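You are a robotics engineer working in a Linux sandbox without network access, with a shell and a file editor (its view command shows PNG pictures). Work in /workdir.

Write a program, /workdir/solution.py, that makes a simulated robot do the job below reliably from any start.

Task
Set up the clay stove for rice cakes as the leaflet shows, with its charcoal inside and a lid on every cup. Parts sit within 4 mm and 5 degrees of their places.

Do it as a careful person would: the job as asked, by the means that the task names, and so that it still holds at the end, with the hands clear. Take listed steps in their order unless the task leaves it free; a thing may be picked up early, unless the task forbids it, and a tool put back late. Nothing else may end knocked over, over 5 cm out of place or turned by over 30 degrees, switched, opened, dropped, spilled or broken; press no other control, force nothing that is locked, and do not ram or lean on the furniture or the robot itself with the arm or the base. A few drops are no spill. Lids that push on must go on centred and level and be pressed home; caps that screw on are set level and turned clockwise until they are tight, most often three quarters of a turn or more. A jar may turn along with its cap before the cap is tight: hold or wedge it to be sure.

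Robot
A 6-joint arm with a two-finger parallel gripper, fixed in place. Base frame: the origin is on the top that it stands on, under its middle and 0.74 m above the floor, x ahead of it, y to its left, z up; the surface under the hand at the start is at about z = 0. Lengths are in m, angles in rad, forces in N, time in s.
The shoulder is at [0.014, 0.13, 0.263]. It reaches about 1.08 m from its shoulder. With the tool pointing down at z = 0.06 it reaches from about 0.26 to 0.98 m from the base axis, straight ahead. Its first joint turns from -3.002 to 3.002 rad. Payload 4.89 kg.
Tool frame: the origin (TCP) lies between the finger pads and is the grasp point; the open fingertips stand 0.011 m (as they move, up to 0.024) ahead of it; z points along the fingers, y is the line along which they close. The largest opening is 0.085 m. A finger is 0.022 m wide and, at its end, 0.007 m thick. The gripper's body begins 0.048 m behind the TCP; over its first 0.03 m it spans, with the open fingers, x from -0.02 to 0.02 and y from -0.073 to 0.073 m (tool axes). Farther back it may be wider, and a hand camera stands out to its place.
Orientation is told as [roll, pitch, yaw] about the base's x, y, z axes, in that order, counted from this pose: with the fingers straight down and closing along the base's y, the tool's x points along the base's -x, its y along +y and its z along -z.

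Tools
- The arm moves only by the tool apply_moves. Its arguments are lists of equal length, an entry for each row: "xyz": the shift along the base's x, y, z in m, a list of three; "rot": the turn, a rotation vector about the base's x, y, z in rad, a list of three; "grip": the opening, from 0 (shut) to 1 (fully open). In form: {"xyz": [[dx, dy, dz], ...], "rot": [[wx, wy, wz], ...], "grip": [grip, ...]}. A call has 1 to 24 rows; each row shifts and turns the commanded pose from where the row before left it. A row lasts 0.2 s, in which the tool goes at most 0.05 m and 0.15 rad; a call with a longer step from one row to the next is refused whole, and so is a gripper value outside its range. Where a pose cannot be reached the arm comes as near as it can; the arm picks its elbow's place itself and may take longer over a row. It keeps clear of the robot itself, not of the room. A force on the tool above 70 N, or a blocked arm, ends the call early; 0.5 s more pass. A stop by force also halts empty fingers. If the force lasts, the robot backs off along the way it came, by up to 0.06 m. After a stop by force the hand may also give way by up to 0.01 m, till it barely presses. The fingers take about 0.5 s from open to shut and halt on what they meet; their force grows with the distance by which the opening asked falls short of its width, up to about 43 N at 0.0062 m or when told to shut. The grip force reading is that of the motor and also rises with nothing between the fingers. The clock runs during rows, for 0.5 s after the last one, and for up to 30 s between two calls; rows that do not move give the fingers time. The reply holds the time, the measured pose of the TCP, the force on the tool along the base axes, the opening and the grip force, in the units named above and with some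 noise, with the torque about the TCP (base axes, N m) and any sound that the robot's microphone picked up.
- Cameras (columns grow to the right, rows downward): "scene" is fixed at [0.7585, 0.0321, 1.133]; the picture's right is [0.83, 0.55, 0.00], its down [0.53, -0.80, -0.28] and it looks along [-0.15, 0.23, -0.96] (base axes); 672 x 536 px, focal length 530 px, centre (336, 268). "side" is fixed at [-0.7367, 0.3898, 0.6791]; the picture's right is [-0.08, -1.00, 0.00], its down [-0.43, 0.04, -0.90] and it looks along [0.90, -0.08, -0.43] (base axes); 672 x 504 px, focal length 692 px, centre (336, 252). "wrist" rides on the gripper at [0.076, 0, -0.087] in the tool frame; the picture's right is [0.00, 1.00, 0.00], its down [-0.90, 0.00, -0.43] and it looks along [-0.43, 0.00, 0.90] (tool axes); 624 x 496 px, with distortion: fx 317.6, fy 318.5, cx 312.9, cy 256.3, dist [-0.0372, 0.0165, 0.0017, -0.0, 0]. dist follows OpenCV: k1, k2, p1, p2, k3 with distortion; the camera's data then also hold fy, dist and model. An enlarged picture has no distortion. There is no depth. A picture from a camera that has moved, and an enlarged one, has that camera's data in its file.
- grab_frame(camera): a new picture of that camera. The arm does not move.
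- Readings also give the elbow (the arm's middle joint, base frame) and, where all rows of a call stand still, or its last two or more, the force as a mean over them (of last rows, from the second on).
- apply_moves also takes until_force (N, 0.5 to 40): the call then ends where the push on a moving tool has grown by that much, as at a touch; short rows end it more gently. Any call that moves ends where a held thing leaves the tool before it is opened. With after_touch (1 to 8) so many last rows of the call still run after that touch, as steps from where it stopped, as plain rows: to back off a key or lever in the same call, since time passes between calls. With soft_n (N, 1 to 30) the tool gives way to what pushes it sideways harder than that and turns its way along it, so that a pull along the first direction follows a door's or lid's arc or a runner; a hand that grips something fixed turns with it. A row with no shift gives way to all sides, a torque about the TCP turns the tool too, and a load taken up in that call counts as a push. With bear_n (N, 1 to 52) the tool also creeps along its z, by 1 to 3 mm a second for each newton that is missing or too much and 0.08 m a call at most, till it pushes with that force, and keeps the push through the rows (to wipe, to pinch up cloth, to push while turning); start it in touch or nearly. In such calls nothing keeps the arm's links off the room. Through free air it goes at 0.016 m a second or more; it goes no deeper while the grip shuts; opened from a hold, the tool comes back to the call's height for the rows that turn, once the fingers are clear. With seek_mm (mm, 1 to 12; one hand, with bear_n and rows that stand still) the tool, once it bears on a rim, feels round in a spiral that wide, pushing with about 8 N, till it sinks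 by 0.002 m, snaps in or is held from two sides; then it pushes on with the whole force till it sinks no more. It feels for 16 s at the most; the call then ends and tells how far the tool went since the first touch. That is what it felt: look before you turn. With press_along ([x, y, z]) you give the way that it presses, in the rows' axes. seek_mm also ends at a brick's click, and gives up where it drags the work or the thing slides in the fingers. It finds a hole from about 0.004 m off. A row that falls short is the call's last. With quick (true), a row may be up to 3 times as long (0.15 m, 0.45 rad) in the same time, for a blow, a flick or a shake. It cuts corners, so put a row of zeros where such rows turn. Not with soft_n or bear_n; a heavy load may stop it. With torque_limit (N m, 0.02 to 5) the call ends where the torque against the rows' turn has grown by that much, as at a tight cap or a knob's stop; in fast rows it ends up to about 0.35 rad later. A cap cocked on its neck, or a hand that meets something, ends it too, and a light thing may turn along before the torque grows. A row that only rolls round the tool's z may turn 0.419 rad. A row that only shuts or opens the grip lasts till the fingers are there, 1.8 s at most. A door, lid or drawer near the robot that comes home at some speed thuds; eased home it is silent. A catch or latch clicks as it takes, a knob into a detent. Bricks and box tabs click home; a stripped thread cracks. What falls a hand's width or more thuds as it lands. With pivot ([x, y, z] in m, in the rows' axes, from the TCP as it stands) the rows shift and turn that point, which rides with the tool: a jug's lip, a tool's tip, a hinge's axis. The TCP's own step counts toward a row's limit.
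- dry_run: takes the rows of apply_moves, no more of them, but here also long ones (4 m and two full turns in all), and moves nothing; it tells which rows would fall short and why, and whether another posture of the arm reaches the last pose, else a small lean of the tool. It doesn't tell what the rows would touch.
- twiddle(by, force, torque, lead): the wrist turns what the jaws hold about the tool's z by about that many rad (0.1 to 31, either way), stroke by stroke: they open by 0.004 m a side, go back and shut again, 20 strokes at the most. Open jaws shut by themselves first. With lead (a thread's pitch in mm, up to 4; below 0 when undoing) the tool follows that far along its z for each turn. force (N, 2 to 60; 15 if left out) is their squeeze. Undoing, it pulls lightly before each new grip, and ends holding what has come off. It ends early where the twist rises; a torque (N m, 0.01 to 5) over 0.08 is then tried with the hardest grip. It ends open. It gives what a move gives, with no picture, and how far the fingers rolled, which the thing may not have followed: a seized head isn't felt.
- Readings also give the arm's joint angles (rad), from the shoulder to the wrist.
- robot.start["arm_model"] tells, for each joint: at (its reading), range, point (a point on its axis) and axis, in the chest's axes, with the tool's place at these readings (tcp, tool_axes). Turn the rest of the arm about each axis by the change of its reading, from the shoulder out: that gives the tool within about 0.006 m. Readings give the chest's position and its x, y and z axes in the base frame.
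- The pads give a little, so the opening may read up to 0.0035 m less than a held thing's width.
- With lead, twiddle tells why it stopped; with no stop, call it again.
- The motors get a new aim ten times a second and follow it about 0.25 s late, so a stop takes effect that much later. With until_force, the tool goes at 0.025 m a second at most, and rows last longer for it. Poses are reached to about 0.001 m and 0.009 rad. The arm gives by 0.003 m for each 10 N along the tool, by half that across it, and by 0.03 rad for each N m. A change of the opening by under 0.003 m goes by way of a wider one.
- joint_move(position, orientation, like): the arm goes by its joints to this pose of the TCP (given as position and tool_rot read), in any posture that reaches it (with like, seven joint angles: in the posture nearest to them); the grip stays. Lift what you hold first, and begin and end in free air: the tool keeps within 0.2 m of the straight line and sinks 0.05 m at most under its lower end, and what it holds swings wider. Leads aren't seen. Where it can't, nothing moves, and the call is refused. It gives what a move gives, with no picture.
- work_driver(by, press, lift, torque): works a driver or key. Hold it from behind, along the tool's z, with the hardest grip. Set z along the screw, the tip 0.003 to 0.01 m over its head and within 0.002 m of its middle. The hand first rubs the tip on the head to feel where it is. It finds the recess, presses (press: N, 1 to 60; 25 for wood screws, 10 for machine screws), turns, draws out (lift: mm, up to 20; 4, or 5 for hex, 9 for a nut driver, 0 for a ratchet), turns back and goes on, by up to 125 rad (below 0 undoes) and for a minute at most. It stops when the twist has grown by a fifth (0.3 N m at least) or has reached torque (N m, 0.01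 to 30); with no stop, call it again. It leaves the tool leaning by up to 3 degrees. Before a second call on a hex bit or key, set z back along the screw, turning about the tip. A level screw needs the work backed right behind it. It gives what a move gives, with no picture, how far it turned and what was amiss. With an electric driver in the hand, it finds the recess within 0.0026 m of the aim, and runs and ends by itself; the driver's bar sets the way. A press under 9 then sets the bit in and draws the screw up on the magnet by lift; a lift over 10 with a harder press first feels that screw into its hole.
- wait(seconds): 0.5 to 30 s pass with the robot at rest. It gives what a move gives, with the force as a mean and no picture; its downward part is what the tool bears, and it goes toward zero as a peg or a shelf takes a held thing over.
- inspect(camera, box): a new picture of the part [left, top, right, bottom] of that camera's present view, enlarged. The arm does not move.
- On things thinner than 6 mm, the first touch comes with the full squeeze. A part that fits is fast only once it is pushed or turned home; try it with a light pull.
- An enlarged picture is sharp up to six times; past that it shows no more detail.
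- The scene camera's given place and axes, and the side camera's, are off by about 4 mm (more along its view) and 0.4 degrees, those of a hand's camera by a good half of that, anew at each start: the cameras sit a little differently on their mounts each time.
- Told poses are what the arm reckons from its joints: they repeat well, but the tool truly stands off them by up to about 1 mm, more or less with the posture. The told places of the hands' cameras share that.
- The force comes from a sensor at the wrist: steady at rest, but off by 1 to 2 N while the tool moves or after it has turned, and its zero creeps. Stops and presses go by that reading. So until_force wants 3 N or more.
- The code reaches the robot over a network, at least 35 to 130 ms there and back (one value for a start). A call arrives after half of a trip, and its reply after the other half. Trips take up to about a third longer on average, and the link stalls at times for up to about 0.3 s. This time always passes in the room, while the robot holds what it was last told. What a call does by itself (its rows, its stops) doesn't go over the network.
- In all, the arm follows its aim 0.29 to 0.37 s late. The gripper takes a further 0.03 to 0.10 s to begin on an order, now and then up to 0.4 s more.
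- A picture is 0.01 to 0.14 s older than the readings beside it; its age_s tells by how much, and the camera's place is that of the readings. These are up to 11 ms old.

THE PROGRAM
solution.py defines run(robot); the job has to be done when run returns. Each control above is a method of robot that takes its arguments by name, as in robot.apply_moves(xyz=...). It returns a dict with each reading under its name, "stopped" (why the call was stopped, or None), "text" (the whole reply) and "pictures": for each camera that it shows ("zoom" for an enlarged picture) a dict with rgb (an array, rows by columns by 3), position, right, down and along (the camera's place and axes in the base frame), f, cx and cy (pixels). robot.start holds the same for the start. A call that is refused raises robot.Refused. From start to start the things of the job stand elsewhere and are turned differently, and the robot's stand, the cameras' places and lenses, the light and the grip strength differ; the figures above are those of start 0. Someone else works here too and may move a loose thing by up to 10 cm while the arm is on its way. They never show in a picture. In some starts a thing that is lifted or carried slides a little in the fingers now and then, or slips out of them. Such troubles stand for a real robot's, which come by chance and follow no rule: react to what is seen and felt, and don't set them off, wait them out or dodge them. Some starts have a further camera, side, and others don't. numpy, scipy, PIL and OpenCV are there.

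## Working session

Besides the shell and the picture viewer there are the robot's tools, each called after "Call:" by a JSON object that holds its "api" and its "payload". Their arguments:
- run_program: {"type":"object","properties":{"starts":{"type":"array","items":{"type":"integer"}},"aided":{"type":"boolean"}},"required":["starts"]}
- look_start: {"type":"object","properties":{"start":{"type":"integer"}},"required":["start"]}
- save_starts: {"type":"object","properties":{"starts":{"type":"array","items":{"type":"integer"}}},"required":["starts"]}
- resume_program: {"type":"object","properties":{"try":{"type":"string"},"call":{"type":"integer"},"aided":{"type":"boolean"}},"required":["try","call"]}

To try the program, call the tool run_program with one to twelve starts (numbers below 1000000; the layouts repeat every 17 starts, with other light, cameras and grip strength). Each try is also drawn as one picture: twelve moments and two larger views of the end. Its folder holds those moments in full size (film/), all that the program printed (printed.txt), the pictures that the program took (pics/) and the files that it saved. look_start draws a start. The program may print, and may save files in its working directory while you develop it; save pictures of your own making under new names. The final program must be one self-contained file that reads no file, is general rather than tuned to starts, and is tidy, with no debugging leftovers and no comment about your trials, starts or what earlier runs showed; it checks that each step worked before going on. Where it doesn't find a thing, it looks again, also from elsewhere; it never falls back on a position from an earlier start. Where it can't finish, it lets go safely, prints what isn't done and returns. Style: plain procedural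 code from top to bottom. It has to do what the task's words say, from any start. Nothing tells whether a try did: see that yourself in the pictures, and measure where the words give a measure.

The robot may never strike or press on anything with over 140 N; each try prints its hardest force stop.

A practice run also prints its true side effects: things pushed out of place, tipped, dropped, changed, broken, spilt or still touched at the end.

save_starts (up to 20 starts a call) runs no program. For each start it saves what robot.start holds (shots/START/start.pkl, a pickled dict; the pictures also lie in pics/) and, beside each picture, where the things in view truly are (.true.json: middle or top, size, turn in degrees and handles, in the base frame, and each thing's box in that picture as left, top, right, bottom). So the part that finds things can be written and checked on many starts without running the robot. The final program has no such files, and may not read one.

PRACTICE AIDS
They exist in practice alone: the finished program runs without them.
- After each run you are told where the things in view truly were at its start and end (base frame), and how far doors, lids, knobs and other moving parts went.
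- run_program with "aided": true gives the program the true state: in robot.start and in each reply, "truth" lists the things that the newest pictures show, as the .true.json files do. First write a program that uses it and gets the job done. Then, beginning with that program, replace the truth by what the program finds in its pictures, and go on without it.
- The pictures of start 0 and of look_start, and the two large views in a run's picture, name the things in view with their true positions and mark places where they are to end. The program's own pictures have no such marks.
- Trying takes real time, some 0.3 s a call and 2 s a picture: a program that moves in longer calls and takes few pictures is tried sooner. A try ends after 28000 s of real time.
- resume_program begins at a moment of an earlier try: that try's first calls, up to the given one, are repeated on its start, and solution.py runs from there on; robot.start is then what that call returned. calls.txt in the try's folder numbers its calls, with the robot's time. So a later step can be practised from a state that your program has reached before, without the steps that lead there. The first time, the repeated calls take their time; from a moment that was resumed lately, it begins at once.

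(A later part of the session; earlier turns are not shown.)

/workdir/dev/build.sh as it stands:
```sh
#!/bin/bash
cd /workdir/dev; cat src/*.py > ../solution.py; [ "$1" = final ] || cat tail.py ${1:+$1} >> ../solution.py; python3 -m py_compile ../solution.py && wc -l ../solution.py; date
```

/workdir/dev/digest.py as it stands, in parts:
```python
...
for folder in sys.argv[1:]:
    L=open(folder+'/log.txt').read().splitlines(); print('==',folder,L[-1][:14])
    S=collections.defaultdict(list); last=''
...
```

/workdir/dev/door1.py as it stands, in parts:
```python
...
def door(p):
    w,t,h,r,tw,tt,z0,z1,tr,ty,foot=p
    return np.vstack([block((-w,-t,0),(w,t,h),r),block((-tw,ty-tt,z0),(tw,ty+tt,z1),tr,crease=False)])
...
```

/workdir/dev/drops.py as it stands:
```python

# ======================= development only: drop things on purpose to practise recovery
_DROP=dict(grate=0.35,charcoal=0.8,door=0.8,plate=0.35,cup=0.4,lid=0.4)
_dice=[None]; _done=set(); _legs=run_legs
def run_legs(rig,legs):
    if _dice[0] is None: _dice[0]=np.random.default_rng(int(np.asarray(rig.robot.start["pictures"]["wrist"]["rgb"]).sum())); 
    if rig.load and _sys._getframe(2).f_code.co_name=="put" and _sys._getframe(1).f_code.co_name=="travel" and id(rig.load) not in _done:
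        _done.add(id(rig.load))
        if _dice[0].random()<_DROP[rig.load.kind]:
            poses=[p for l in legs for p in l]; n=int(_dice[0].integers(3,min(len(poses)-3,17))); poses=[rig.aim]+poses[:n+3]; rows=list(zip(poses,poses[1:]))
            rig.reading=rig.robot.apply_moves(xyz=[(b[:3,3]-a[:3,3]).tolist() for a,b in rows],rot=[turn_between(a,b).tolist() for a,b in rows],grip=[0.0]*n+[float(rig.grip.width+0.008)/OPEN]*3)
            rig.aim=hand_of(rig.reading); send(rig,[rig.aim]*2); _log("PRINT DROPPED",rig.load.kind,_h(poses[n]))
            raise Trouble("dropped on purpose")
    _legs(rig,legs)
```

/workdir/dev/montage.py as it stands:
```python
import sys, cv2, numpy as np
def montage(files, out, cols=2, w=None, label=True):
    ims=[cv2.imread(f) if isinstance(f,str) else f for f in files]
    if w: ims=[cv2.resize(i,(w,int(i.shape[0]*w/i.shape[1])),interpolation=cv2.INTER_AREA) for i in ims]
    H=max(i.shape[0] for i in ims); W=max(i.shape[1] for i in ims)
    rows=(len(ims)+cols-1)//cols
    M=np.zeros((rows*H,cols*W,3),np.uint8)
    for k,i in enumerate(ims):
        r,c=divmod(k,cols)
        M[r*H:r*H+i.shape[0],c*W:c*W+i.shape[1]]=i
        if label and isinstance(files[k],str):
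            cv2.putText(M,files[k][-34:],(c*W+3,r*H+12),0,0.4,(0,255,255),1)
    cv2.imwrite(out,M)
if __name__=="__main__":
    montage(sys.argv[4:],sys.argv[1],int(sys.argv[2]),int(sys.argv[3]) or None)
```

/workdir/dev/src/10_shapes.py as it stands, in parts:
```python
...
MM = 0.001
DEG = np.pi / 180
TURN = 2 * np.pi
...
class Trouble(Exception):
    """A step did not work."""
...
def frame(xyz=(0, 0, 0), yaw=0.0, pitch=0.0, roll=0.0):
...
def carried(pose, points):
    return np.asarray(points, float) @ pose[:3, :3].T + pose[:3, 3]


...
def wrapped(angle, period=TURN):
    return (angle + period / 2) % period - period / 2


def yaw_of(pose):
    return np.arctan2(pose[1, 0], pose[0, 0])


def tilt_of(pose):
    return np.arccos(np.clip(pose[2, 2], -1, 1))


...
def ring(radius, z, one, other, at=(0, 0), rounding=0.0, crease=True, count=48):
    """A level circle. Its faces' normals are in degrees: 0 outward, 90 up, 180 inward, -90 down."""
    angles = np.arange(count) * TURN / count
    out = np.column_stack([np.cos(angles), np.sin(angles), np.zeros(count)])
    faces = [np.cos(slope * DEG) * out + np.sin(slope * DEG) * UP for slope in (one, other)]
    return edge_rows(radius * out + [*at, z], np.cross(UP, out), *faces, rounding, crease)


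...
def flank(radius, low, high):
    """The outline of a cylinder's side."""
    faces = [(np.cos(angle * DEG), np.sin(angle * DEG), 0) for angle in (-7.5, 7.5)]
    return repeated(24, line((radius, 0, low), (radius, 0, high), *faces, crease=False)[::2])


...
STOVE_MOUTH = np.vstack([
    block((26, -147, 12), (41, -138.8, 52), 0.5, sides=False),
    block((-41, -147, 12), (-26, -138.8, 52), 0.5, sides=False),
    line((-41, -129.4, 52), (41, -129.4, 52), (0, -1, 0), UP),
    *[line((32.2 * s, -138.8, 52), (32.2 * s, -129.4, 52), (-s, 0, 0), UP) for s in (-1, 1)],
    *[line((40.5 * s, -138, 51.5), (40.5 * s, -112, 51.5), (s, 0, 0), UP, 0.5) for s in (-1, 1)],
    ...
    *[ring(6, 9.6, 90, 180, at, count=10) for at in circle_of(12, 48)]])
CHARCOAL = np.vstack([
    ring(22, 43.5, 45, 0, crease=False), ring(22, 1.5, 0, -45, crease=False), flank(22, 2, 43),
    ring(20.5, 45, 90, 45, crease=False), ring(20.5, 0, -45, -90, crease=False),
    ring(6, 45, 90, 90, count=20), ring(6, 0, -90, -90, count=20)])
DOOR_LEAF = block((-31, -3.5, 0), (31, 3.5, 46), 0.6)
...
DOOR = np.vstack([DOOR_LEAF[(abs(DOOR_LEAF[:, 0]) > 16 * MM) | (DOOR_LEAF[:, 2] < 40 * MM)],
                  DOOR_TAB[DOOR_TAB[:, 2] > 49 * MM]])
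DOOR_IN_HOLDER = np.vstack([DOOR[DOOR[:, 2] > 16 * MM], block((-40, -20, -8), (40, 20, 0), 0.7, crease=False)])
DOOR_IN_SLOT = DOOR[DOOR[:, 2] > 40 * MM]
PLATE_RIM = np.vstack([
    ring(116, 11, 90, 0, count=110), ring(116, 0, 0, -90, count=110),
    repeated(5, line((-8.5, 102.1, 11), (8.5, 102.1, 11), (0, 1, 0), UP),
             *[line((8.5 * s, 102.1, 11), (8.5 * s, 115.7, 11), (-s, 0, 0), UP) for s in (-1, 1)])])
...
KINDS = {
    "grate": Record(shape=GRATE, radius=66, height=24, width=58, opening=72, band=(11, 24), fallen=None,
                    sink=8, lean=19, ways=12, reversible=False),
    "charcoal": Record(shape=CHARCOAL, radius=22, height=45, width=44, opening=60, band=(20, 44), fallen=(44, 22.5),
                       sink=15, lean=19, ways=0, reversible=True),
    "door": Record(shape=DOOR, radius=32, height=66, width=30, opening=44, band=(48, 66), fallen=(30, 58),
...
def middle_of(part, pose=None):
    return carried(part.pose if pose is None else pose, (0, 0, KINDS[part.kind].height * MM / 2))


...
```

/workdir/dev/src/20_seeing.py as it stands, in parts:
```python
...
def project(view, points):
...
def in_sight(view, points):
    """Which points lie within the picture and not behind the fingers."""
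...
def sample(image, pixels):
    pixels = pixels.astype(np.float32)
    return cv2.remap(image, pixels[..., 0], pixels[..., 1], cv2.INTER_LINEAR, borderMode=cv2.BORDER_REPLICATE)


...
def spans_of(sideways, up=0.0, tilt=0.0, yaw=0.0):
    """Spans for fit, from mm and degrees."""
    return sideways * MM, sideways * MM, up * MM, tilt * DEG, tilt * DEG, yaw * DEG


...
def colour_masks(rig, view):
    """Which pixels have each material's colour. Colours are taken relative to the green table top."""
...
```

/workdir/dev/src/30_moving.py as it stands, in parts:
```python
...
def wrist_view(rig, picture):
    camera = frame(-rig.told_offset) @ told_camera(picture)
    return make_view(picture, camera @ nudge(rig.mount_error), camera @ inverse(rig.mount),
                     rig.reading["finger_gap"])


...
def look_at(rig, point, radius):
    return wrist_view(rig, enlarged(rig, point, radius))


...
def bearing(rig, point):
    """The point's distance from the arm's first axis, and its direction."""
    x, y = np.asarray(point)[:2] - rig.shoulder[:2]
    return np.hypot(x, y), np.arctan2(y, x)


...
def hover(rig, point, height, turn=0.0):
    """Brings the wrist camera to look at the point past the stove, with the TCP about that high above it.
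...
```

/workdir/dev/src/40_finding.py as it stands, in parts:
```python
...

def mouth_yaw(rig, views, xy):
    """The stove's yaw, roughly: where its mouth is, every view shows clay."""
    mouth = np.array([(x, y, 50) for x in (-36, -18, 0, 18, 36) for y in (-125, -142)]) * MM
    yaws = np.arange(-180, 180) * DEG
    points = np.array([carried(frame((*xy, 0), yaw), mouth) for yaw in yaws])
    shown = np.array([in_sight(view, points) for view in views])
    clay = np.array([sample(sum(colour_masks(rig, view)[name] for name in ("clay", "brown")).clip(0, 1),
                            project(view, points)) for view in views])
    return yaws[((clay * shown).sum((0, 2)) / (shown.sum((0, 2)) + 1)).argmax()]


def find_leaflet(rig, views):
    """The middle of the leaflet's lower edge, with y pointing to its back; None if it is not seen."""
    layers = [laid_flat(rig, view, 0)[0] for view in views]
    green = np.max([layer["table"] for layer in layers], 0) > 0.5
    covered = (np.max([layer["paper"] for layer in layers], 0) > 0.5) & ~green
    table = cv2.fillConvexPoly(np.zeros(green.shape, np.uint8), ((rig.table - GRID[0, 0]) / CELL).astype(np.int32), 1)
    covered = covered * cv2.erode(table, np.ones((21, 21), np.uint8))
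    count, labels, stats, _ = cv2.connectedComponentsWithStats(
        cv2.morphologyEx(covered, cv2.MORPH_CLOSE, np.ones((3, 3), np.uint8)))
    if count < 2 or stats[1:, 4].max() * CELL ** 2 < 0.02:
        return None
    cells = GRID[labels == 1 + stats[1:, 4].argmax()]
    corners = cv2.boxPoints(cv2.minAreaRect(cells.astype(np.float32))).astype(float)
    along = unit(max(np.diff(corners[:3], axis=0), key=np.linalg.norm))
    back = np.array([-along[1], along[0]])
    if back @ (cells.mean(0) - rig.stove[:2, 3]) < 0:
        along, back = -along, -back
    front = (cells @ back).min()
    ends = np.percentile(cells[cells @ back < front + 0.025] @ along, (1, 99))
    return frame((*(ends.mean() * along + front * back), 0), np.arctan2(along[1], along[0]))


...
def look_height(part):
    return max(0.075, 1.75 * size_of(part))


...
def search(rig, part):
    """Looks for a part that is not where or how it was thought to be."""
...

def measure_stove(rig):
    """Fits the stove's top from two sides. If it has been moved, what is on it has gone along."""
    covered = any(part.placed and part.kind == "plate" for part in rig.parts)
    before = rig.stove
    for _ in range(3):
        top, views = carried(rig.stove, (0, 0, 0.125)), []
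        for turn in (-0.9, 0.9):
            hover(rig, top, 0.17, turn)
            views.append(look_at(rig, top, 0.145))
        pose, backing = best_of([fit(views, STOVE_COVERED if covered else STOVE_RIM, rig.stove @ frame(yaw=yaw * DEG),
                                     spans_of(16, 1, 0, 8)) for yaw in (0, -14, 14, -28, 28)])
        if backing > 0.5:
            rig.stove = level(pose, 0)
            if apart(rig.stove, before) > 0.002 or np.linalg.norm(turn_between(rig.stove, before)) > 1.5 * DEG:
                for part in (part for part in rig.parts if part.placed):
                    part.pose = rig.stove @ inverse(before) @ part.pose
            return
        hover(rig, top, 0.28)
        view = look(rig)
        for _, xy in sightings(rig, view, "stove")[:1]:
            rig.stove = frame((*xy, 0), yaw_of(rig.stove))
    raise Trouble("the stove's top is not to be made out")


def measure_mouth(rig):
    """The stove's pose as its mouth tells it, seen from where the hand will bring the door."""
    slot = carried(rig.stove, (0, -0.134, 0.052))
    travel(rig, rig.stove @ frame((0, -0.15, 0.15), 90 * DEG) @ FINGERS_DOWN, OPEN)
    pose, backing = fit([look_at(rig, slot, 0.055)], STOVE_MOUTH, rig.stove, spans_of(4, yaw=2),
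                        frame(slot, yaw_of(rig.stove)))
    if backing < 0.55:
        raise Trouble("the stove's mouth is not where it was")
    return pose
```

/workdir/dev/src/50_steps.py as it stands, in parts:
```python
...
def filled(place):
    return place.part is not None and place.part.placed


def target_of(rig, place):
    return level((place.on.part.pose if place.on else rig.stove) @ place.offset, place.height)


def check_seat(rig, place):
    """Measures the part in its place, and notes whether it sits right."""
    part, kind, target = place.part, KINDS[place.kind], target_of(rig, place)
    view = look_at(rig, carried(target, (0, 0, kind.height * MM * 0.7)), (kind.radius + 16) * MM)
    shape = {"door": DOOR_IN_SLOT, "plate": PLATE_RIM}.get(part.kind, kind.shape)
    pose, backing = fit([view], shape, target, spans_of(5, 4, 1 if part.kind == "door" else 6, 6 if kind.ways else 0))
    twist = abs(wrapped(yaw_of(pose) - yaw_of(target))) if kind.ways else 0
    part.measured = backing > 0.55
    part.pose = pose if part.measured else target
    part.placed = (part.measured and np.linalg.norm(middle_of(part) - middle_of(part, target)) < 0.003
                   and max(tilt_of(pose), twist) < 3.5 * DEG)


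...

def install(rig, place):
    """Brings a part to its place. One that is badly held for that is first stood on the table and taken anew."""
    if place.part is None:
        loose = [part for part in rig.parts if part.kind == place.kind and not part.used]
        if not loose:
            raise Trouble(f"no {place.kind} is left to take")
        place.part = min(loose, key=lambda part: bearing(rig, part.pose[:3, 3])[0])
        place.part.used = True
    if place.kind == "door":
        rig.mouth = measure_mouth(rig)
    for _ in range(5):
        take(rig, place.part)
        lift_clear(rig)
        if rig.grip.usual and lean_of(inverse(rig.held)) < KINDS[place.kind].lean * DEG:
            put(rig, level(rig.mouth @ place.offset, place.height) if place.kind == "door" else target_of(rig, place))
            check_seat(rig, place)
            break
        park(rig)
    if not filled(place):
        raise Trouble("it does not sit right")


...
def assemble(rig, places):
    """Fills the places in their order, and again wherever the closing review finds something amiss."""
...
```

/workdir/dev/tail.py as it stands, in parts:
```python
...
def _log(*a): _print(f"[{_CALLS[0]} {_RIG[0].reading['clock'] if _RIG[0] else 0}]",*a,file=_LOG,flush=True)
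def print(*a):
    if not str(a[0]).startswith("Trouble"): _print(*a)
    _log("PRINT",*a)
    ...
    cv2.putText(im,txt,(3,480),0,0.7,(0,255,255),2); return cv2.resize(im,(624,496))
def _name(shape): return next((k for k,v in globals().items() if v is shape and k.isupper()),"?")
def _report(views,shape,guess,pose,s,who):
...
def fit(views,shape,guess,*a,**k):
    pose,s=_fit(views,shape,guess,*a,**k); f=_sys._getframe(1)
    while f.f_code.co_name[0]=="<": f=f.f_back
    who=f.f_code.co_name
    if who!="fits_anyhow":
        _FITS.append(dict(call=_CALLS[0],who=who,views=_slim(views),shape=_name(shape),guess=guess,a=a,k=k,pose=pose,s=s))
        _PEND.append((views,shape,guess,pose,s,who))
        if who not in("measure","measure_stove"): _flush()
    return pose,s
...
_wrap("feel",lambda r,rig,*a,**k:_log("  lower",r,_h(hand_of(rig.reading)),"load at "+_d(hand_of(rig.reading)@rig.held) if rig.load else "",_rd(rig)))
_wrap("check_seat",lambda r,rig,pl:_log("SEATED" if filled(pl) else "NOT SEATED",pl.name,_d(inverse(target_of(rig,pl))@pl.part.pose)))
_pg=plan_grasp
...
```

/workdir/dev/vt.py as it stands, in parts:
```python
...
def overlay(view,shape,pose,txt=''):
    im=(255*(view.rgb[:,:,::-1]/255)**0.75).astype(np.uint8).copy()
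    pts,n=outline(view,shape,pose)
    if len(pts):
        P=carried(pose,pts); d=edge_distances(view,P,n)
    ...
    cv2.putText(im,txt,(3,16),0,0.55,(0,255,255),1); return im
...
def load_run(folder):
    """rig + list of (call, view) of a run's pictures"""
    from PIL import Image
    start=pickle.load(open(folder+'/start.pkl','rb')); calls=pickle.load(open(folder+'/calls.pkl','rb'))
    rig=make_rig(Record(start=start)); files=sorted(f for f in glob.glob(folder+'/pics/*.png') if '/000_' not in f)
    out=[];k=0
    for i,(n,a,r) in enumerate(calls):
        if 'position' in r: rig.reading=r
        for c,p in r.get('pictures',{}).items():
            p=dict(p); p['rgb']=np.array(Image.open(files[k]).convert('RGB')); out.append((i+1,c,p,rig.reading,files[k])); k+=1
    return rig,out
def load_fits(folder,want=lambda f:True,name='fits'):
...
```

View /tmp/m.png

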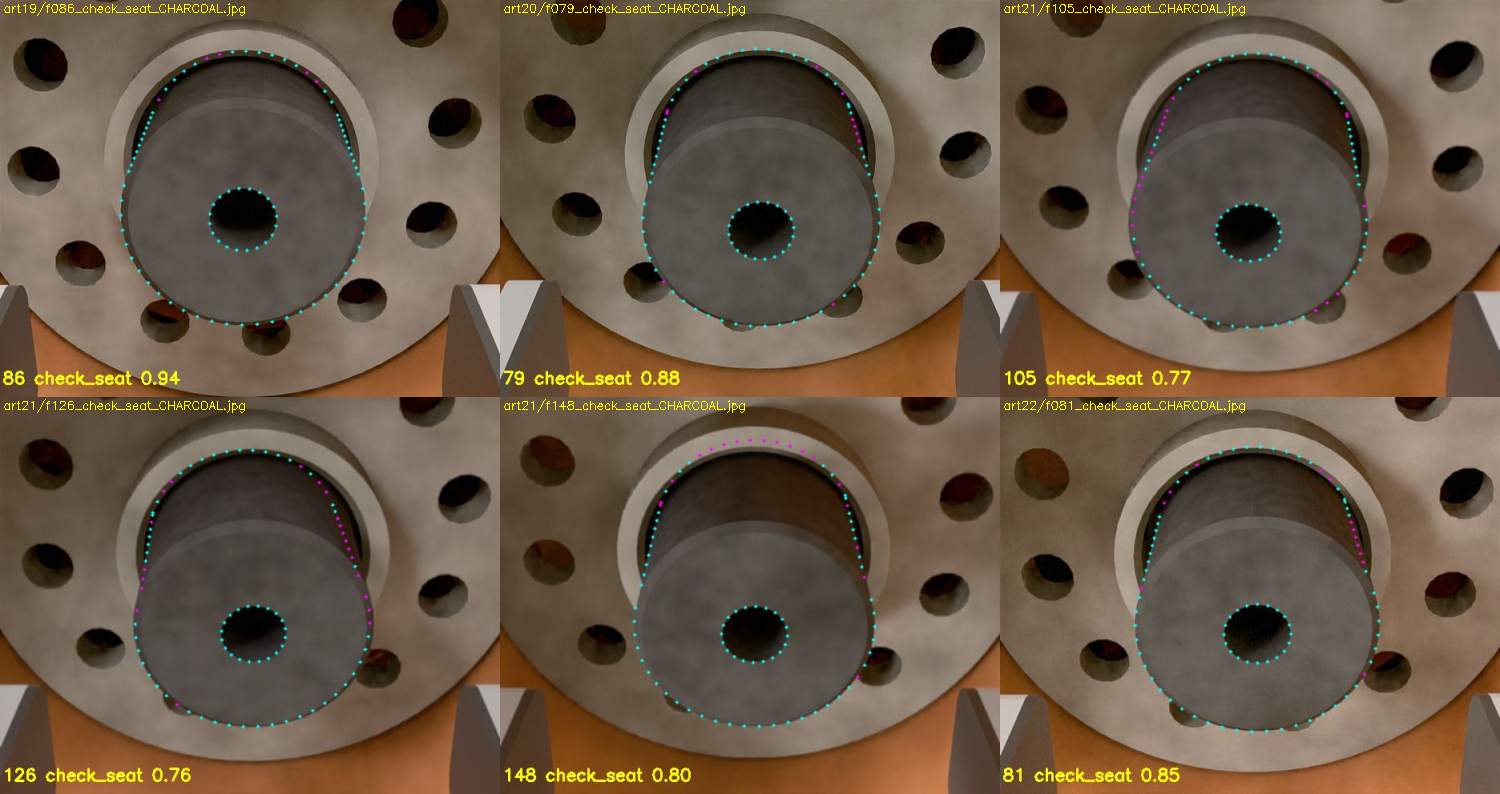

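```bash
cd /workdir/dev && python3 - <<'E'
import re
def sub(f,a,b):
    s=open(f).read(); assert s.count(a)==1,(f,a,s.count(a)); open(f,'w').write(s.replace(a,b))
f='src/40_finding.py'
s=open(f).read()
a=s[s.index('def mouth_yaw'):s.index('def find_leaflet')]
sub(f,a,'''def mouth_yaw(rig, views, xy):
    """The stove's yaw, roughly: where its mouth is, the lines of sight that pass its body meet clay."""
    mouth = np.array([(x, y, z) for x in (-34, -17, 0, 17, 34) for y in (-128, -142) for z in (15, 48)]) * MM
    yaws = np.arange(-180, 180) * DEG
    points = np.array([carried(frame((*xy, 0), yaw), mouth) for yaw in yaws])
    clay, shown = np.zeros(len(yaws)), np.zeros(len(yaws))
    for view in views:
        masks, free = colour_masks(rig, view), in_sight(view, points)
        sight = view.camera[:3, 3] - points
        for height, radius in ((0, 0.09), (0.06, 0.105), (0.125, 0.12)):
            crossing = points + sight * (height - points[..., 2:]) / sight[..., 2:]
            free &= np.linalg.norm(crossing[..., :2] - xy, axis=-1) > radius
        clay += (sample(np.maximum(masks["clay"], masks["brown"]), project(view, points)) * free).sum(1)
        shown += free.sum(1)
    return yaws[(clay / (shown + len(mouth))).argmax()]


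''')
s=open(f).read()
a=s[s.index('def measure_mouth'):]
sub(f,a,'''def measure_mouth(rig):
    """Fits the mouth from where the hand will bring the door. The stove's top looks the same five ways round."""
    for fifths in (0, 1, -1, 2, -2):
        stove = rig.stove @ frame(yaw=fifths * TURN / 5)
        slot = carried(stove, (0, -0.134, 0.052))
        hover(rig, carried(stove, (0, -0.16, 0.052)), 0.098, facing(rig, stove, slot))
        pose, backing = fit([look_at(rig, slot, 0.055)], STOVE_MOUTH, stove, spans_of(4, yaw=2),
                            frame(slot, yaw_of(stove)))
        if backing > 0.55:
            rig.stove, rig.mouth = stove, pose
            return
    raise Trouble("the stove's mouth is not to be made out")
''')
sub(f,'def measure_mouth(rig):','''def facing(rig, stove, point):
    """The turn of a hand over this point with which its camera faces the stove's mouth."""
    return wrapped(yaw_of(stove) + 90 * DEG - bearing(rig, point)[1])


def measure_mouth(rig):''')
f='src/50_steps.py'
s=open(f).read()
a=s[s.index('def check_seat'):s.index('def install')]
sub(f,a,'''def check_seat(rig, place, from_here):
    """Measures the part in its place, from more sides if it seems amiss, and notes whether it sits right."""
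    part, kind, target = place.part, KINDS[place.kind], target_of(rig, place)
    shape = PLATE_RIM if part.kind == "plate" else kind.shape[kind.shape[:, 2] > (kind.sink - 0.5) * MM]
    spans = spans_of(5, 4, 1 if part.kind == "door" else 6, 6 if kind.ways else 0)
    top, views = carried(target, (0, 0, 0.7 * kind.height * MM)), []
    for turn in (0, 0.6, -0.6):
        if views or not from_here:
            hover(rig, top, look_height(part), turn + (facing(rig, rig.stove, top) if part.kind == "door" else 0))
        views.append(look_at(rig, top, (kind.radius + 16) * MM))
        pose, backing = fit(views, shape, target, spans)
        twist = abs(wrapped(yaw_of(pose) - yaw_of(target))) if kind.ways else 0
        part.measured = backing > 0.55
        part.pose = pose if part.measured else target
        part.placed = (part.measured and np.linalg.norm(middle_of(part) - middle_of(part, target)) < 0.003
                       and max(tilt_of(pose), twist) < 3.5 * DEG)
        if part.placed:
            return


def review(rig, places):
    """Looks again at the stove and at all on it that can be seen."""
    measure_stove(rig)
    covered = any(filled(place) and place.kind == "plate" for place in places)
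    for place in filter(filled, places):
        burdened = any(filled(other) and other.on is place for other in places)
        if not burdened and not (covered and place.kind == "charcoal"):
            check_seat(rig, place, from_here=False)


''')
sub(f,'rig.mouth = measure_mouth(rig)','measure_mouth(rig)')
sub(f,'''            check_seat(rig, place)
''','''            check_seat(rig, place, from_here=True)
''')
sub(f,'''        measure_stove(rig)
        assemble(''','''        measure_stove(rig)
        measure_mouth(rig)
        assemble(''')
sub('src/10_shapes.py','DOOR_IN_SLOT = DOOR[DOOR[:, 2] > 40 * MM]\n','')
sub('tail.py','lambda r,rig,pl:_log("SEATED"','lambda r,rig,pl,**k:_log("SEATED"')
sub('tail.py','''def _name(shape): return next((k for k,v in globals().items() if v is shape and k.isupper()),"?")''','''def _name(shape): return next((k for k,v in globals().items() if v is shape and k.isupper()),None) or next((k.upper()+"_SEAT" for k,v in KINDS.items() if (v.shape[:,:3]==shape[0,:3]).all(1).any()),"?")''')
sub('tail.py','shape=_name(shape),guess','shape=_name(shape),rows=shape,guess')
E
cat > t8.py <<'E'
from vt import *
import re
for folder in sorted(glob.glob('/workdir/runs/0[01][0189]_*')):
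    if not glob.glob(folder+'/calls.pkl'): continue
    l=open(folder+'/log.txt').readline(); n=int(l[1:].split()[0]); xy=np.array(eval(re.search(r'stove (\[.*?\])',l)[1]))[:2]*MM
    rig,P=load_run(folder); views=[]
    for i,c,p,r,f in P:
        if i>n: break
        rig.reading=r; views.append(wrist_view(rig,p))
    print(folder[-12:],l.split('yaw')[1][:6],round(mouth_yaw(rig,views,xy)/DEG))
for folder in sorted(glob.glob('/workdir/runs/0[01][0189]_*')):
  if glob.glob(folder+'/fits.pkl'):
    for f in load_fits(folder,lambda f:f['who'] in('seated','check_seat') and f['shape']=='CHARCOAL'):
        pose,s=fit(f['views'],CHARCOAL[CHARCOAL[:,2]>0.0145],f['guess'],spans_of(5,4,6))
        print(f['run'],round(s,2),(carried(pose,(0,0,.0225))-carried(f['guess'],(0,0,.0225)))*1000,round(tilt_of(pose)/DEG,1))
E
python3 t8.py
```

```text
s/008_start0  0.0 t 0
s/009_start1  2.0 t 1
s/009_start2  -4.0  -3
s/009_start3  1.0 t -1
s/009_start4  -2.0  -4
s/009_start6  -1.0  2
s/009_start9  -4.0  -5
/010_start10  2.0 t 4
/010_start11  -2.0  -2
/010_start12  1.0 t 1
/010_start13  -1.0  0
/010_start14  4.0 t 1
/010_start15  5.0 t 3
/010_start16  5.0 t 5
/010_start17  -1.0  0
/010_start18  1.0 t -1
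s/010_start5  3.0 t 2
s/010_start7  0.0 t 1
s/010_start8  5.0 t 6
/011_start19  -4.0  -3
/011_start20  139.0 4
/011_start21  144.0 -4
/011_start22  1.0 t 2
009_start1 0.95 [-0.08 -0.02  0.32] 0.2
009_start2 0.98 [0.27 0.14 0.36] 0.8
009_start3 0.98 [0.04 0.06 0.61] 0.2
009_start4 0.89 [ 0.61 -0.05  0.31] 0.1
009_start6 0.97 [ 0.24 -0.39  0.4 ] 0.3
009_start9 0.88 [-0.36  0.    0.03] 0.4
010_start10 0.97 [-0.18  0.12  0.53] 0.6
010_start11 0.94 [-0.99 -0.13  0.75] 3.1
010_start12 0.95 [ 0.47 -1.42 -0.48] 3.1
010_start13 0.91 [0.42 0.16 0.01] 0.4
010_start14 0.97 [-0.57 -0.52  0.3 ] 0.8
010_start15 0.98 [-0.71 -0.6  -0.02] 2.0
010_start16 0.97 [-0.21  0.01  0.33] 0.6
010_start17 0.98 [-0.48 -0.61 -0.15] 1.9
010_start18 0.97 [ 0.31 -0.45  0.44] 0.5
010_start5 0.97 [-0.08 -0.    0.23] 0.4
010_start7 0.97 [ 0.26 -0.43  0.4 ] 1.8
010_start8 0.95 [ 0.14 -0.65  0.09] 0.5
011_start19 1.0 [-0.34  0.05  0.21] 0.1
011_start20 0.95 [-0.27 -0.05  0.55] 0.4
011_start21 0.97 [-0.72 -1.58  0.11] 2.6
011_start21 0.9 [-0.43 -0.6   0.54] 0.8
011_start21 0.92 [0.16 0.26 0.14] 0.4
011_start22 0.94 [-0.25  0.46 -0.29] 0.3
```

```bash
cd /workdir/dev && cat > t8.py <<'E'
from vt import *
def mk(a,b): return np.vstack([
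    ring(22, 43.5, 45, 0, crease=a), ring(22, 1.5, 0, -45, crease=a), flank(22, 2, 43),
    ring(20.5, 45, 90, 45, crease=b), ring(20.5, 0, -45, -90, crease=b),
    ring(6, 45, 90, 90, count=20), ring(6, 0, -90, -90, count=20)])
F=[f for folder in sorted(glob.glob('/workdir/runs/0[01][019]_*')) if glob.glob(folder+'/fits.pkl') for f in load_fits(folder,lambda f:f['shape']=='CHARCOAL')]
ims=[]
for a,b in ((0,0),(1,0),(0,1),(1,1)):
  S=mk(a,b)
  for who in (('seated','check_seat'),('check_load',),('measure',)):
    R=[]
    for f in F:
        if f['who'] not in who or f['s']<0.6: continue
        sh=S[S[:,2]>0.0145] if len(who)==2 else S
        pose,s=fit(f['views'],sh,f['guess'],*f['a'],**f['k'])
        ref=f['pose'] if who[0]=='measure' else f['guess']
        R.append((s,*(carried(pose,(0,0,.0225))-carried(ref,(0,0,.0225)))*1000,tilt_of(pose)/DEG))
        if (a,b)==(1,0) and len(R)%6==1 and len(R)<20: cv2.imwrite(f'/tmp/o{len(ims)}.png',overlay(f['view'],sh,pose,f'{s:.2f}')); ims.append(f'/tmp/o{len(ims)}.png')
    R=np.array(R); print(a,b,who,len(R),'mean',R.mean(0),'sd',R.std(0),'min s',R[:,0].min().round(2),'max tilt',R[:,4].max().round(1))
print(*ims)
E
python3 t8.py; python3 montage.py /tmp/m.png 4 420 /tmp/o{0,1,2,3,4,5,6,7,8,9,10,11}.png
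```

```text
0 0 ('seated', 'check_seat') 24 mean [ 0.95 -0.12 -0.26  0.24  0.93] sd [0.03 0.41 0.48 0.29 0.92] min s 0.88 max tilt 3.1
0 0 ('check_load',) 24 mean [ 0.92 -0.24 -0.1   0.01  0.36] sd [0.03 0.49 0.45 0.48 0.35] min s 0.82 max tilt 1.7
0 0 ('measure',) 11 mean [0.97 0.   0.   0.   0.27] sd [0.05 0.   0.   0.   0.58] min s 0.84 max tilt 1.6
1 0 ('seated', 'check_seat') 24 mean [ 0.96  0.   -0.15  0.34  0.29] sd [0.03 0.35 0.37 0.23 0.21] min s 0.91 max tilt 0.8
1 0 ('check_load',) 24 mean [ 0.83 -0.28 -0.12  0.06  0.28] sd [0.04 0.49 0.46 0.49 0.33] min s 0.74 max tilt 1.5
1 0 ('measure',) 11 mean [ 0.94 -0.08 -0.03  0.17  0.23] sd [0.04 0.2  0.21 0.37 0.48] min s 0.85 max tilt 1.3
0 1 ('seated', 'check_seat') 24 mean [ 0.84  0.02 -0.13  0.28  0.27] sd [0.04 0.33 0.37 0.23 0.15] min s 0.77 max tilt 0.5
0 1 ('check_load',) 24 mean [ 0.91 -0.27 -0.12  0.05  0.29] sd [0.03 0.49 0.46 0.48 0.35] min s 0.84 max tilt 1.6
0 1 ('measure',) 11 mean [ 0.94 -0.05 -0.03  0.2   0.3 ] sd [0.06 0.15 0.17 0.51 0.64] min s 0.76 max tilt 1.8
1 1 ('seated', 'check_seat') 24 mean [ 0.86  0.02 -0.13  0.3   0.25] sd [0.04 0.33 0.37 0.23 0.14] min s 0.8 max tilt 0.5
1 1 ('check_load',) 24 mean [ 0.85 -0.28 -0.12  0.07  0.28] sd [0.03 0.49 0.46 0.48 0.33] min s 0.76 max tilt 1.6
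1 1 ('measure',) 11 mean [ 0.92 -0.1  -0.02  0.23  0.21] sd [0.05 0.26 0.24 0.55 0.46] min s 0.78 max tilt 1.4
/tmp/o0.png /tmp/o1.png /tmp/o2.png /tmp/o3.png /tmp/o4.png /tmp/o5.png /tmp/o6.png /tmp/o7.png /tmp/o8.png /tmp/o9.png[ WARN:0@0.062] global loadsave.cpp:275 findDecoder imread_('/tmp/o10.png'): can't open/read file: check file path/integrity
[ WARN:0@0.062] global loadsave.cpp:275 findDecoder imread_('/tmp/o11.png'): can't open/read file: check file path/integrity
Traceback (most recent call last):
  File "/workdir/dev/montage.py", line 15, in <module>
    montage(sys.argv[4:],sys.argv[1],int(sys.argv[2]),int(sys.argv[3]) or None)
    ~~~~~~~^^^^^^^^^^^^^^^^^^^^^^^^^^^^^^^^^^^^^^^^^^^^^^^^^^^^^^^^^^^^^^^^^^^^
  File "/workdir/dev/montage.py", line 4, in montage
    if w: ims=[cv2.resize(i,(w,int(i.shape[0]*w/i.shape[1])),interpolation=cv2.INTER_AREA) for i in ims]
                                   ^^^^^^^
AttributeError: 'NoneType' object has no attribute 'shape'
```

View /tmp/m.png

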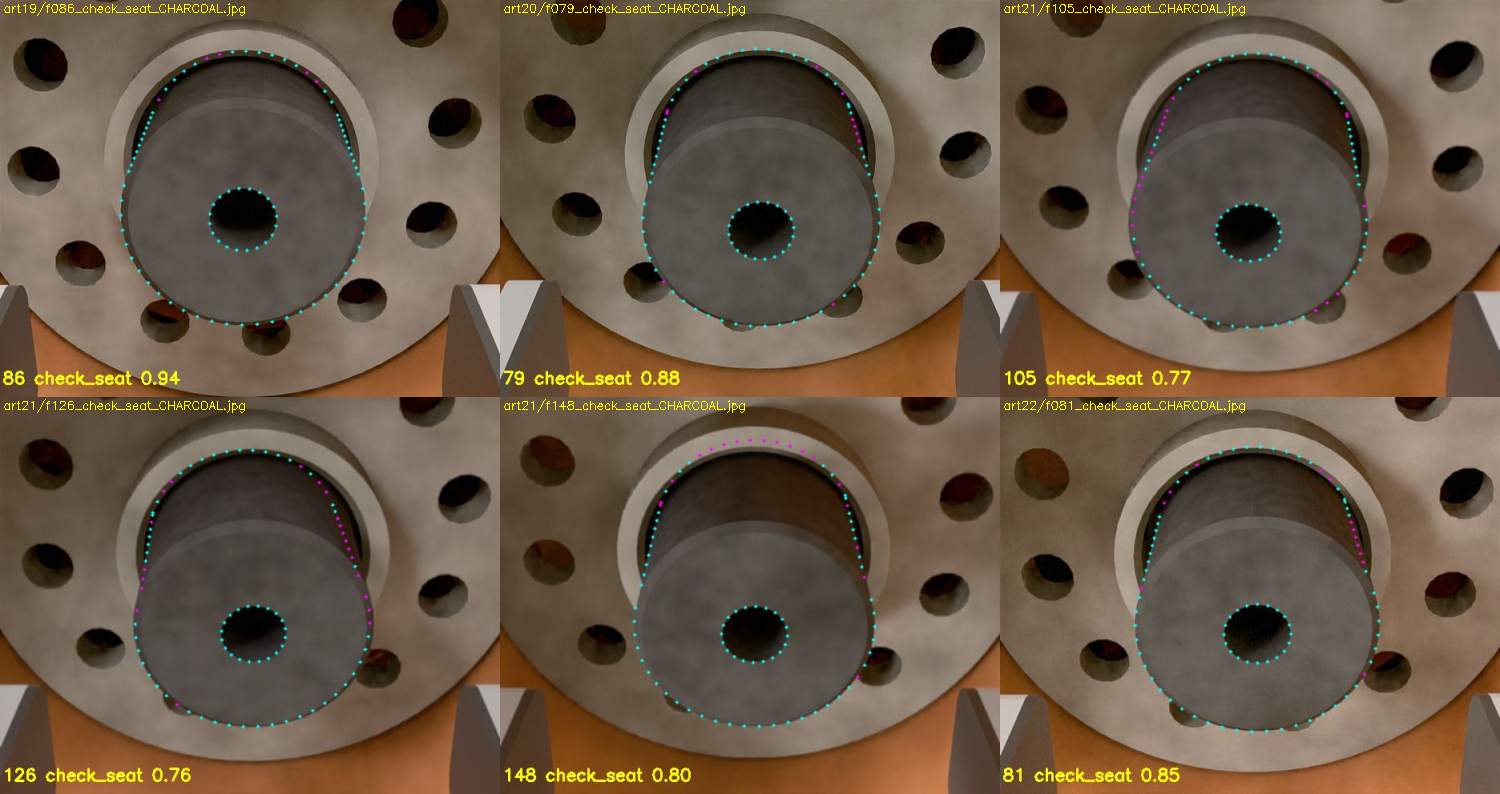

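```bash
cd /workdir/dev && rm drops.py && python3 - <<'E'
f='src/10_shapes.py'; s=open(f).read()
a='''    ring(20.5, 45, 90, 45, crease=False), ring(20.5, 0, -45, -90, crease=False),
    ring(6, 45, 90, 90, count=20), ring(6, 0, -90, -90, count=20)])'''
assert a in s
open(f,'w').write(s.replace(a,'''    ring(20.5, 45, 90, 45), ring(20.5, 0, -45, -90), ring(6, 45, 90, 90, count=20), ring(6, 0, -90, -90, count=20)])'''))
E
./build.sh
```

```text
1597 ../solution.py
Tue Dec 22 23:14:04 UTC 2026
```

Call:
{"api": "run_program", "payload": {"starts": [20,21,23,24,25,26]}}

```text
start 20: the program ran to its end; ended at 519 s after 366 calls; force stops 0; side effects: none; picture: runs/012_start20/film.png
truly, at the start (base frame, m): clay stove middle [0.524, 0.349, 0.07], turned 0.0 degrees; fire grate middle [0.126, 0.225, 0.012], turned -33.0 degrees; charcoal briquette middle [0.329, 0.158, 0.023], turned -36.0 degrees; cup plate middle [0.235, 0.38, 0.006], turned 11.0 degrees; clay cup middle [0.709, 0.173, 0.012], turned -8.0 degrees; clay lid middle [0.708, 0.377, 0.016], turned -3.0 degrees; clay cup middle [0.805, 0.18, 0.012], turned 50.0 degrees; clay lid middle [0.81, 0.375, 0.016], turned 25.0 degrees; clay cup middle [0.951, 0.193, 0.012], turned 60.0 degrees; clay lid middle [0.9, 0.375, 0.016], turned 50.0 degrees; clay cup middle [0.697, 0.268, 0.012], turned 117.0 degrees; clay lid middle [0.699, 0.468, 0.016], turned 75.0 degrees; clay cup middle [0.802, 0.282, 0.012], turned 161.0 degrees; clay lid middle [0.81, 0.49, 0.016], turned 95.0 degrees; clay cup middle [0.923, 0.285, 0.012], turned -171.0 degrees; clay lid middle [0.921, 0.491, 0.016], turned 146.0 degrees
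truly, at the end (base frame, m): clay stove middle [0.524, 0.349, 0.07], turned 0.0 degrees; fire grate middle [0.524, 0.364, 0.062], turned -29.0 degrees; charcoal briquette middle [0.525, 0.364, 0.083], turned -31.0 degrees; cup plate middle [0.525, 0.365, 0.131], turned 0.0 degrees; clay cup middle [0.524, 0.365, 0.134], turned -8.0 degrees; clay lid middle [0.524, 0.366, 0.156], turned -2.0 degrees; clay cup middle [0.594, 0.344, 0.134], turned 51.0 degrees; clay lid middle [0.593, 0.344, 0.156], turned 24.0 degrees; clay cup middle [0.457, 0.342, 0.134], turned 60.0 degrees; clay lid middle [0.482, 0.424, 0.156], turned 51.0 degrees; clay cup middle [0.525, 0.293, 0.134], turned 137.0 degrees; clay lid middle [0.525, 0.293, 0.156], turned 73.0 degrees; clay cup middle [0.566, 0.424, 0.134], turned 161.0 degrees; clay lid middle [0.566, 0.425, 0.156], turned 95.0 degrees; clay cup middle [0.482, 0.424, 0.134], turned 169.0 degrees; clay lid middle [0.457, 0.343, 0.156], turned 146.0 degrees
The stove is set up.

start 21: the program ran to its end; ended at 557 s after 382 calls; force stops 0; side effects: none; picture: runs/012_start21/film.png
truly, at the start (base frame, m): clay stove middle [0.531, 0.333, 0.07], turned -2.0 degrees; fire grate middle [0.101, 0.215, 0.012], turned -11.0 degrees; charcoal briquette middle [0.34, 0.138, 0.023], turned -8.0 degrees; cup plate middle [0.252, 0.363, 0.006], turned 4.0 degrees; clay cup middle [0.629, 0.084, 0.012], turned 21.0 degrees; clay lid middle [0.72, 0.375, 0.016], turned 0.0 degrees; clay cup middle [0.73, 0.123, 0.012], turned 17.0 degrees; clay lid middle [0.81, 0.375, 0.016], turned 25.0 degrees; clay cup middle [0.873, 0.173, 0.012], turned 96.0 degrees; clay lid middle [0.9, 0.375, 0.016], turned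 50.0 degrees; clay cup middle [0.715, 0.225, 0.012], turned 110.0 degrees; clay lid middle [0.715, 0.469, 0.016], turned 75.0 degrees; clay cup middle [0.809, 0.279, 0.012], turned 155.0 degrees; clay lid middle [0.81, 0.465, 0.016], turned 100.0 degrees; clay cup middle [0.928, 0.288, 0.012], turned 171.0 degrees; clay lid middle [0.837, 0.575, 0.016], turned 122.0 degrees
truly, at the end (base frame, m): clay stove middle [0.531, 0.333, 0.07], turned -2.0 degrees; fire grate middle [0.532, 0.348, 0.062], turned -2.0 degrees; charcoal briquette middle [0.531, 0.348, 0.083], turned -8.0 degrees; cup plate middle [0.532, 0.348, 0.131], turned -2.0 degrees; clay cup middle [0.532, 0.349, 0.134], turned 21.0 degrees; clay lid middle [0.532, 0.349, 0.156], turned 0.0 degrees; clay cup middle [0.529, 0.277, 0.134], turned 47.0 degrees; clay lid middle [0.599, 0.323, 0.156], turned 25.0 degrees; clay cup middle [0.492, 0.408, 0.134], turned 76.0 degrees; clay lid middle [0.492, 0.408, 0.156], turned 50.0 degrees; clay cup middle [0.599, 0.324, 0.134], turned 110.0 degrees; clay lid middle [0.53, 0.277, 0.156], turned 75.0 degrees; clay cup middle [0.576, 0.405, 0.134], turned 155.0 degrees; clay lid middle [0.576, 0.405, 0.156], turned 100.0 degrees; clay cup middle [0.462, 0.328, 0.134], turned 171.0 degrees; clay lid middle [0.462, 0.328, 0.156], turned 122.0 degrees
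The stove is set up.

start 23: the program ran to its end; ended at 522 s after 382 calls; force stops 0; side effects: none; picture: runs/012_start23/film.png
truly, at the start (base frame, m): clay stove middle [0.518, 0.329, 0.07], turned 0.0 degrees; fire grate middle [0.207, 0.082, 0.012], turned 5.0 degrees; charcoal briquette middle [0.239, 0.19, 0.023], turned 0.0 degrees; cup plate middle [0.215, 0.385, 0.006], turned 12.0 degrees; clay cup middle [0.664, 0.086, 0.012], turned 2.0 degrees; clay lid middle [0.709, 0.378, 0.016], turned 7.0 degrees; clay cup middle [0.759, 0.125, 0.012], turned 64.0 degrees; clay lid middle [0.811, 0.376, 0.016], turned 14.0 degrees; clay cup middle [0.901, 0.112, 0.012], turned 85.0 degrees; clay lid middle [0.9, 0.375, 0.016], turned 50.0 degrees; clay cup middle [0.702, 0.214, 0.012], turned 94.0 degrees; clay lid middle [0.726, 0.463, 0.016], turned 82.0 degrees; clay cup middle [0.793, 0.269, 0.012], turned 167.0 degrees; clay lid middle [0.813, 0.468, 0.016], turned 96.0 degrees; clay cup middle [0.901, 0.246, 0.012], turned -133.0 degrees; clay lid middle [0.884, 0.577, 0.016], turned 139.0 degrees
truly, at the end (base frame, m): clay stove middle [0.518, 0.329, 0.07], turned 0.0 degrees; fire grate middle [0.518, 0.344, 0.062], turned 0.0 degrees; charcoal briquette middle [0.518, 0.345, 0.083], turned 2.0 degrees; cup plate middle [0.519, 0.345, 0.131], turned 0.0 degrees; clay cup middle [0.518, 0.344, 0.134], turned 2.0 degrees; clay lid middle [0.518, 0.344, 0.156], turned 6.0 degrees; clay cup middle [0.587, 0.323, 0.134], turned 64.0 degrees; clay lid middle [0.588, 0.323, 0.156], turned 15.0 degrees; clay cup middle [0.476, 0.403, 0.134], turned 65.0 degrees; clay lid middle [0.476, 0.403, 0.156], turned 50.0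 degrees; clay cup middle [0.52, 0.273, 0.134], turned 114.0 degrees; clay lid middle [0.52, 0.274, 0.156], turned 82.0 degrees; clay cup middle [0.56, 0.404, 0.134], turned 167.0 degrees; clay lid middle [0.561, 0.404, 0.156], turned 96.0 degrees; clay cup middle [0.45, 0.322, 0.134], turned -133.0 degrees; clay lid middle [0.451, 0.323, 0.156], turned 138.0 degrees
The stove is set up.

start 24: the program ran to its end; ended at 503 s after 370 calls; force stops 0; side effects: none; picture: runs/012_start24/film.png
truly, at the start (base frame, m): clay stove middle [0.535, 0.253, 0.07], turned 0.0 degrees; fire grate middle [0.122, 0.229, 0.012], turned 16.0 degrees; charcoal briquette middle [0.273, 0.212, 0.023], turned -7.0 degrees; cup plate middle [0.221, 0.389, 0.006], turned -10.0 degrees; clay cup middle [0.612, 0.073, 0.012], turned 5.0 degrees; clay lid middle [0.71, 0.373, 0.016], turned -5.0 degrees; clay cup middle [0.781, 0.188, 0.012], turned 15.0 degrees; clay lid middle [0.81, 0.375, 0.016], turned 25.0 degrees; clay cup middle [0.861, 0.1, 0.012], turned 104.0 degrees; clay lid middle [0.9, 0.375, 0.016], turned 50.0 degrees; clay cup middle [0.708, 0.281, 0.012], turned 122.0 degrees; clay lid middle [0.679, 0.456, 0.016], turned 86.0 degrees; clay cup middle [0.8, 0.272, 0.012], turned 173.0 degrees; clay lid middle [0.81, 0.537, 0.016], turned 84.0 degrees; clay cup middle [0.927, 0.286, 0.012], turned -168.0 degrees; clay lid middle [0.907, 0.544, 0.016], turned 127.0 degrees
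truly, at the end (base frame, m): clay stove middle [0.535, 0.253, 0.07], turned 0.0 degrees; fire grate middle [0.535, 0.268, 0.062], turned 30.0 degrees; charcoal briquette middle [0.535, 0.269, 0.083], turned -7.0 degrees; cup plate middle [0.535, 0.268, 0.131], turned 0.0 degrees; clay cup middle [0.535, 0.268, 0.134], turned 5.0 degrees; clay lid middle [0.536, 0.268, 0.156], turned -4.0 degrees; clay cup middle [0.603, 0.246, 0.134], turned 15.0 degrees; clay lid middle [0.603, 0.246, 0.156], turned 25.0 degrees; clay cup middle [0.492, 0.326, 0.134], turned 95.0 degrees; clay lid middle [0.577, 0.327, 0.156], turned 50.0 degrees; clay cup middle [0.535, 0.196, 0.134], turned 122.0 degrees; clay lid middle [0.536, 0.196, 0.156], turned 86.0 degrees; clay cup middle [0.577, 0.327, 0.134], turned 173.0 degrees; clay lid middle [0.493, 0.326, 0.156], turned 84.0 degrees; clay cup middle [0.467, 0.245, 0.134], turned -168.0 degrees; clay lid middle [0.467, 0.245, 0.156], turned 128.0 degrees
The stove is set up.

start 25: the program ran to its end; ended at 484 s after 366 calls; force stops 0; side effects: none; picture: runs/012_start25/film.png
truly, at the start (base frame, m): clay stove middle [0.52, 0.334, 0.07], turned 2.0 degrees; fire grate middle [0.099, 0.274, 0.012], turned -36.0 degrees; charcoal briquette middle [0.355, 0.201, 0.023], turned -11.0 degrees; cup plate middle [0.265, 0.361, 0.006], turned 2.0 degrees; clay cup middle [0.659, 0.143, 0.012], turned -2.0 degrees; clay lid middle [0.717, 0.374, 0.016], turned 2.0 degrees; clay cup middle [0.743, 0.093, 0.012], turned 26.0 degrees; clay lid middle [0.81, 0.375, 0.016], turned 25.0 degrees; clay cup middle [0.926, 0.169, 0.012], turned 72.0 degrees; clay lid middle [0.9, 0.375, 0.016], turned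 50.0 degrees; clay cup middle [0.712, 0.27, 0.012], turned 126.0 degrees; clay lid middle [0.723, 0.467, 0.016], turned 71.0 degrees; clay cup middle [0.808, 0.225, 0.012], turned -180.0 degrees; clay lid middle [0.81, 0.465, 0.016], turned 100.0 degrees; clay cup middle [0.926, 0.273, 0.012], turned -143.0 degrees; clay lid middle [0.901, 0.554, 0.016], turned 140.0 degrees
truly, at the end (base frame, m): clay stove middle [0.52, 0.334, 0.07], turned 2.0 degrees; fire grate middle [0.52, 0.35, 0.062], turned -28.0 degrees; charcoal briquette middle [0.52, 0.351, 0.083], turned -12.0 degrees; cup plate middle [0.52, 0.351, 0.131], turned 2.0 degrees; clay cup middle [0.52, 0.352, 0.134], turned -3.0 degrees; clay lid middle [0.52, 0.352, 0.156], turned 2.0 degrees; clay cup middle [0.523, 0.28, 0.134], turned 55.0 degrees; clay lid middle [0.589, 0.333, 0.156], turned 25.0 degrees; clay cup middle [0.475, 0.408, 0.134], turned 62.0 degrees; clay lid middle [0.476, 0.408, 0.156], turned 50.0 degrees; clay cup middle [0.589, 0.332, 0.134], turned 126.0 degrees; clay lid middle [0.523, 0.28, 0.156], turned 71.0 degrees; clay cup middle [0.56, 0.411, 0.134], turned -179.0 degrees; clay lid middle [0.561, 0.412, 0.156], turned 100.0 degrees; clay cup middle [0.452, 0.327, 0.134], turned -145.0 degrees; clay lid middle [0.452, 0.327, 0.156], turned 140.0 degrees
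The stove is set up.

start 26: the program ran to its end; ended at 507 s after 383 calls; force stops 0; side effects: none; picture: runs/012_start26/film.png
truly, at the start (base frame, m): clay stove middle [0.54, 0.287, 0.07], turned -4.0 degrees; fire grate middle [0.109, 0.187, 0.012], turned 6.0 degrees; charcoal briquette middle [0.308, 0.084, 0.023], turned 3.0 degrees; cup plate middle [0.231, 0.375, 0.006], turned 7.0 degrees; clay cup middle [0.647, 0.091, 0.012], turned -17.0 degrees; clay lid middle [0.72, 0.375, 0.016], turned 0.0 degrees; clay cup middle [0.78, 0.193, 0.012], turned 45.0 degrees; clay lid middle [0.8, 0.37, 0.016], turned 2.0 degrees; clay cup middle [0.79, 0.083, 0.012], turned 52.0 degrees; clay lid middle [0.9, 0.375, 0.016], turned 50.0 degrees; clay cup middle [0.72, 0.285, 0.012], turned 120.0 degrees; clay lid middle [0.72, 0.463, 0.016], turned 81.0 degrees; clay cup middle [0.81, 0.285, 0.012], turned 160.0 degrees; clay lid middle [0.809, 0.452, 0.016], turned 98.0 degrees; clay cup middle [0.929, 0.253, 0.012], turned 178.0 degrees; clay lid middle [0.932, 0.507, 0.016], turned 108.0 degrees
truly, at the end (base frame, m): clay stove middle [0.54, 0.287, 0.07], turned -4.0 degrees; fire grate middle [0.541, 0.303, 0.062], turned -4.0 degrees; charcoal briquette middle [0.541, 0.302, 0.083], turned 3.0 degrees; cup plate middle [0.542, 0.303, 0.131], turned -4.0 degrees; clay cup middle [0.541, 0.302, 0.134], turned -17.0 degrees; clay lid middle [0.541, 0.302, 0.156], turned 0.0 degrees; clay cup middle [0.588, 0.358, 0.134], turned 44.0 degrees; clay lid middle [0.609, 0.276, 0.156], turned 2.0 degrees; clay cup middle [0.608, 0.276, 0.134], turned 52.0 degrees; clay lid middle [0.503, 0.364, 0.156], turned 50.0 degrees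; clay cup middle [0.537, 0.232, 0.134], turned 121.0 degrees; clay lid middle [0.537, 0.231, 0.156], turned 81.0 degrees; clay cup middle [0.503, 0.364, 0.134], turned -170.0 degrees; clay lid middle [0.588, 0.358, 0.156], turned 97.0 degrees; clay cup middle [0.472, 0.286, 0.134], turned 178.0 degrees; clay lid middle [0.472, 0.286, 0.156], turned 108.0 degrees
The stove is set up.
```

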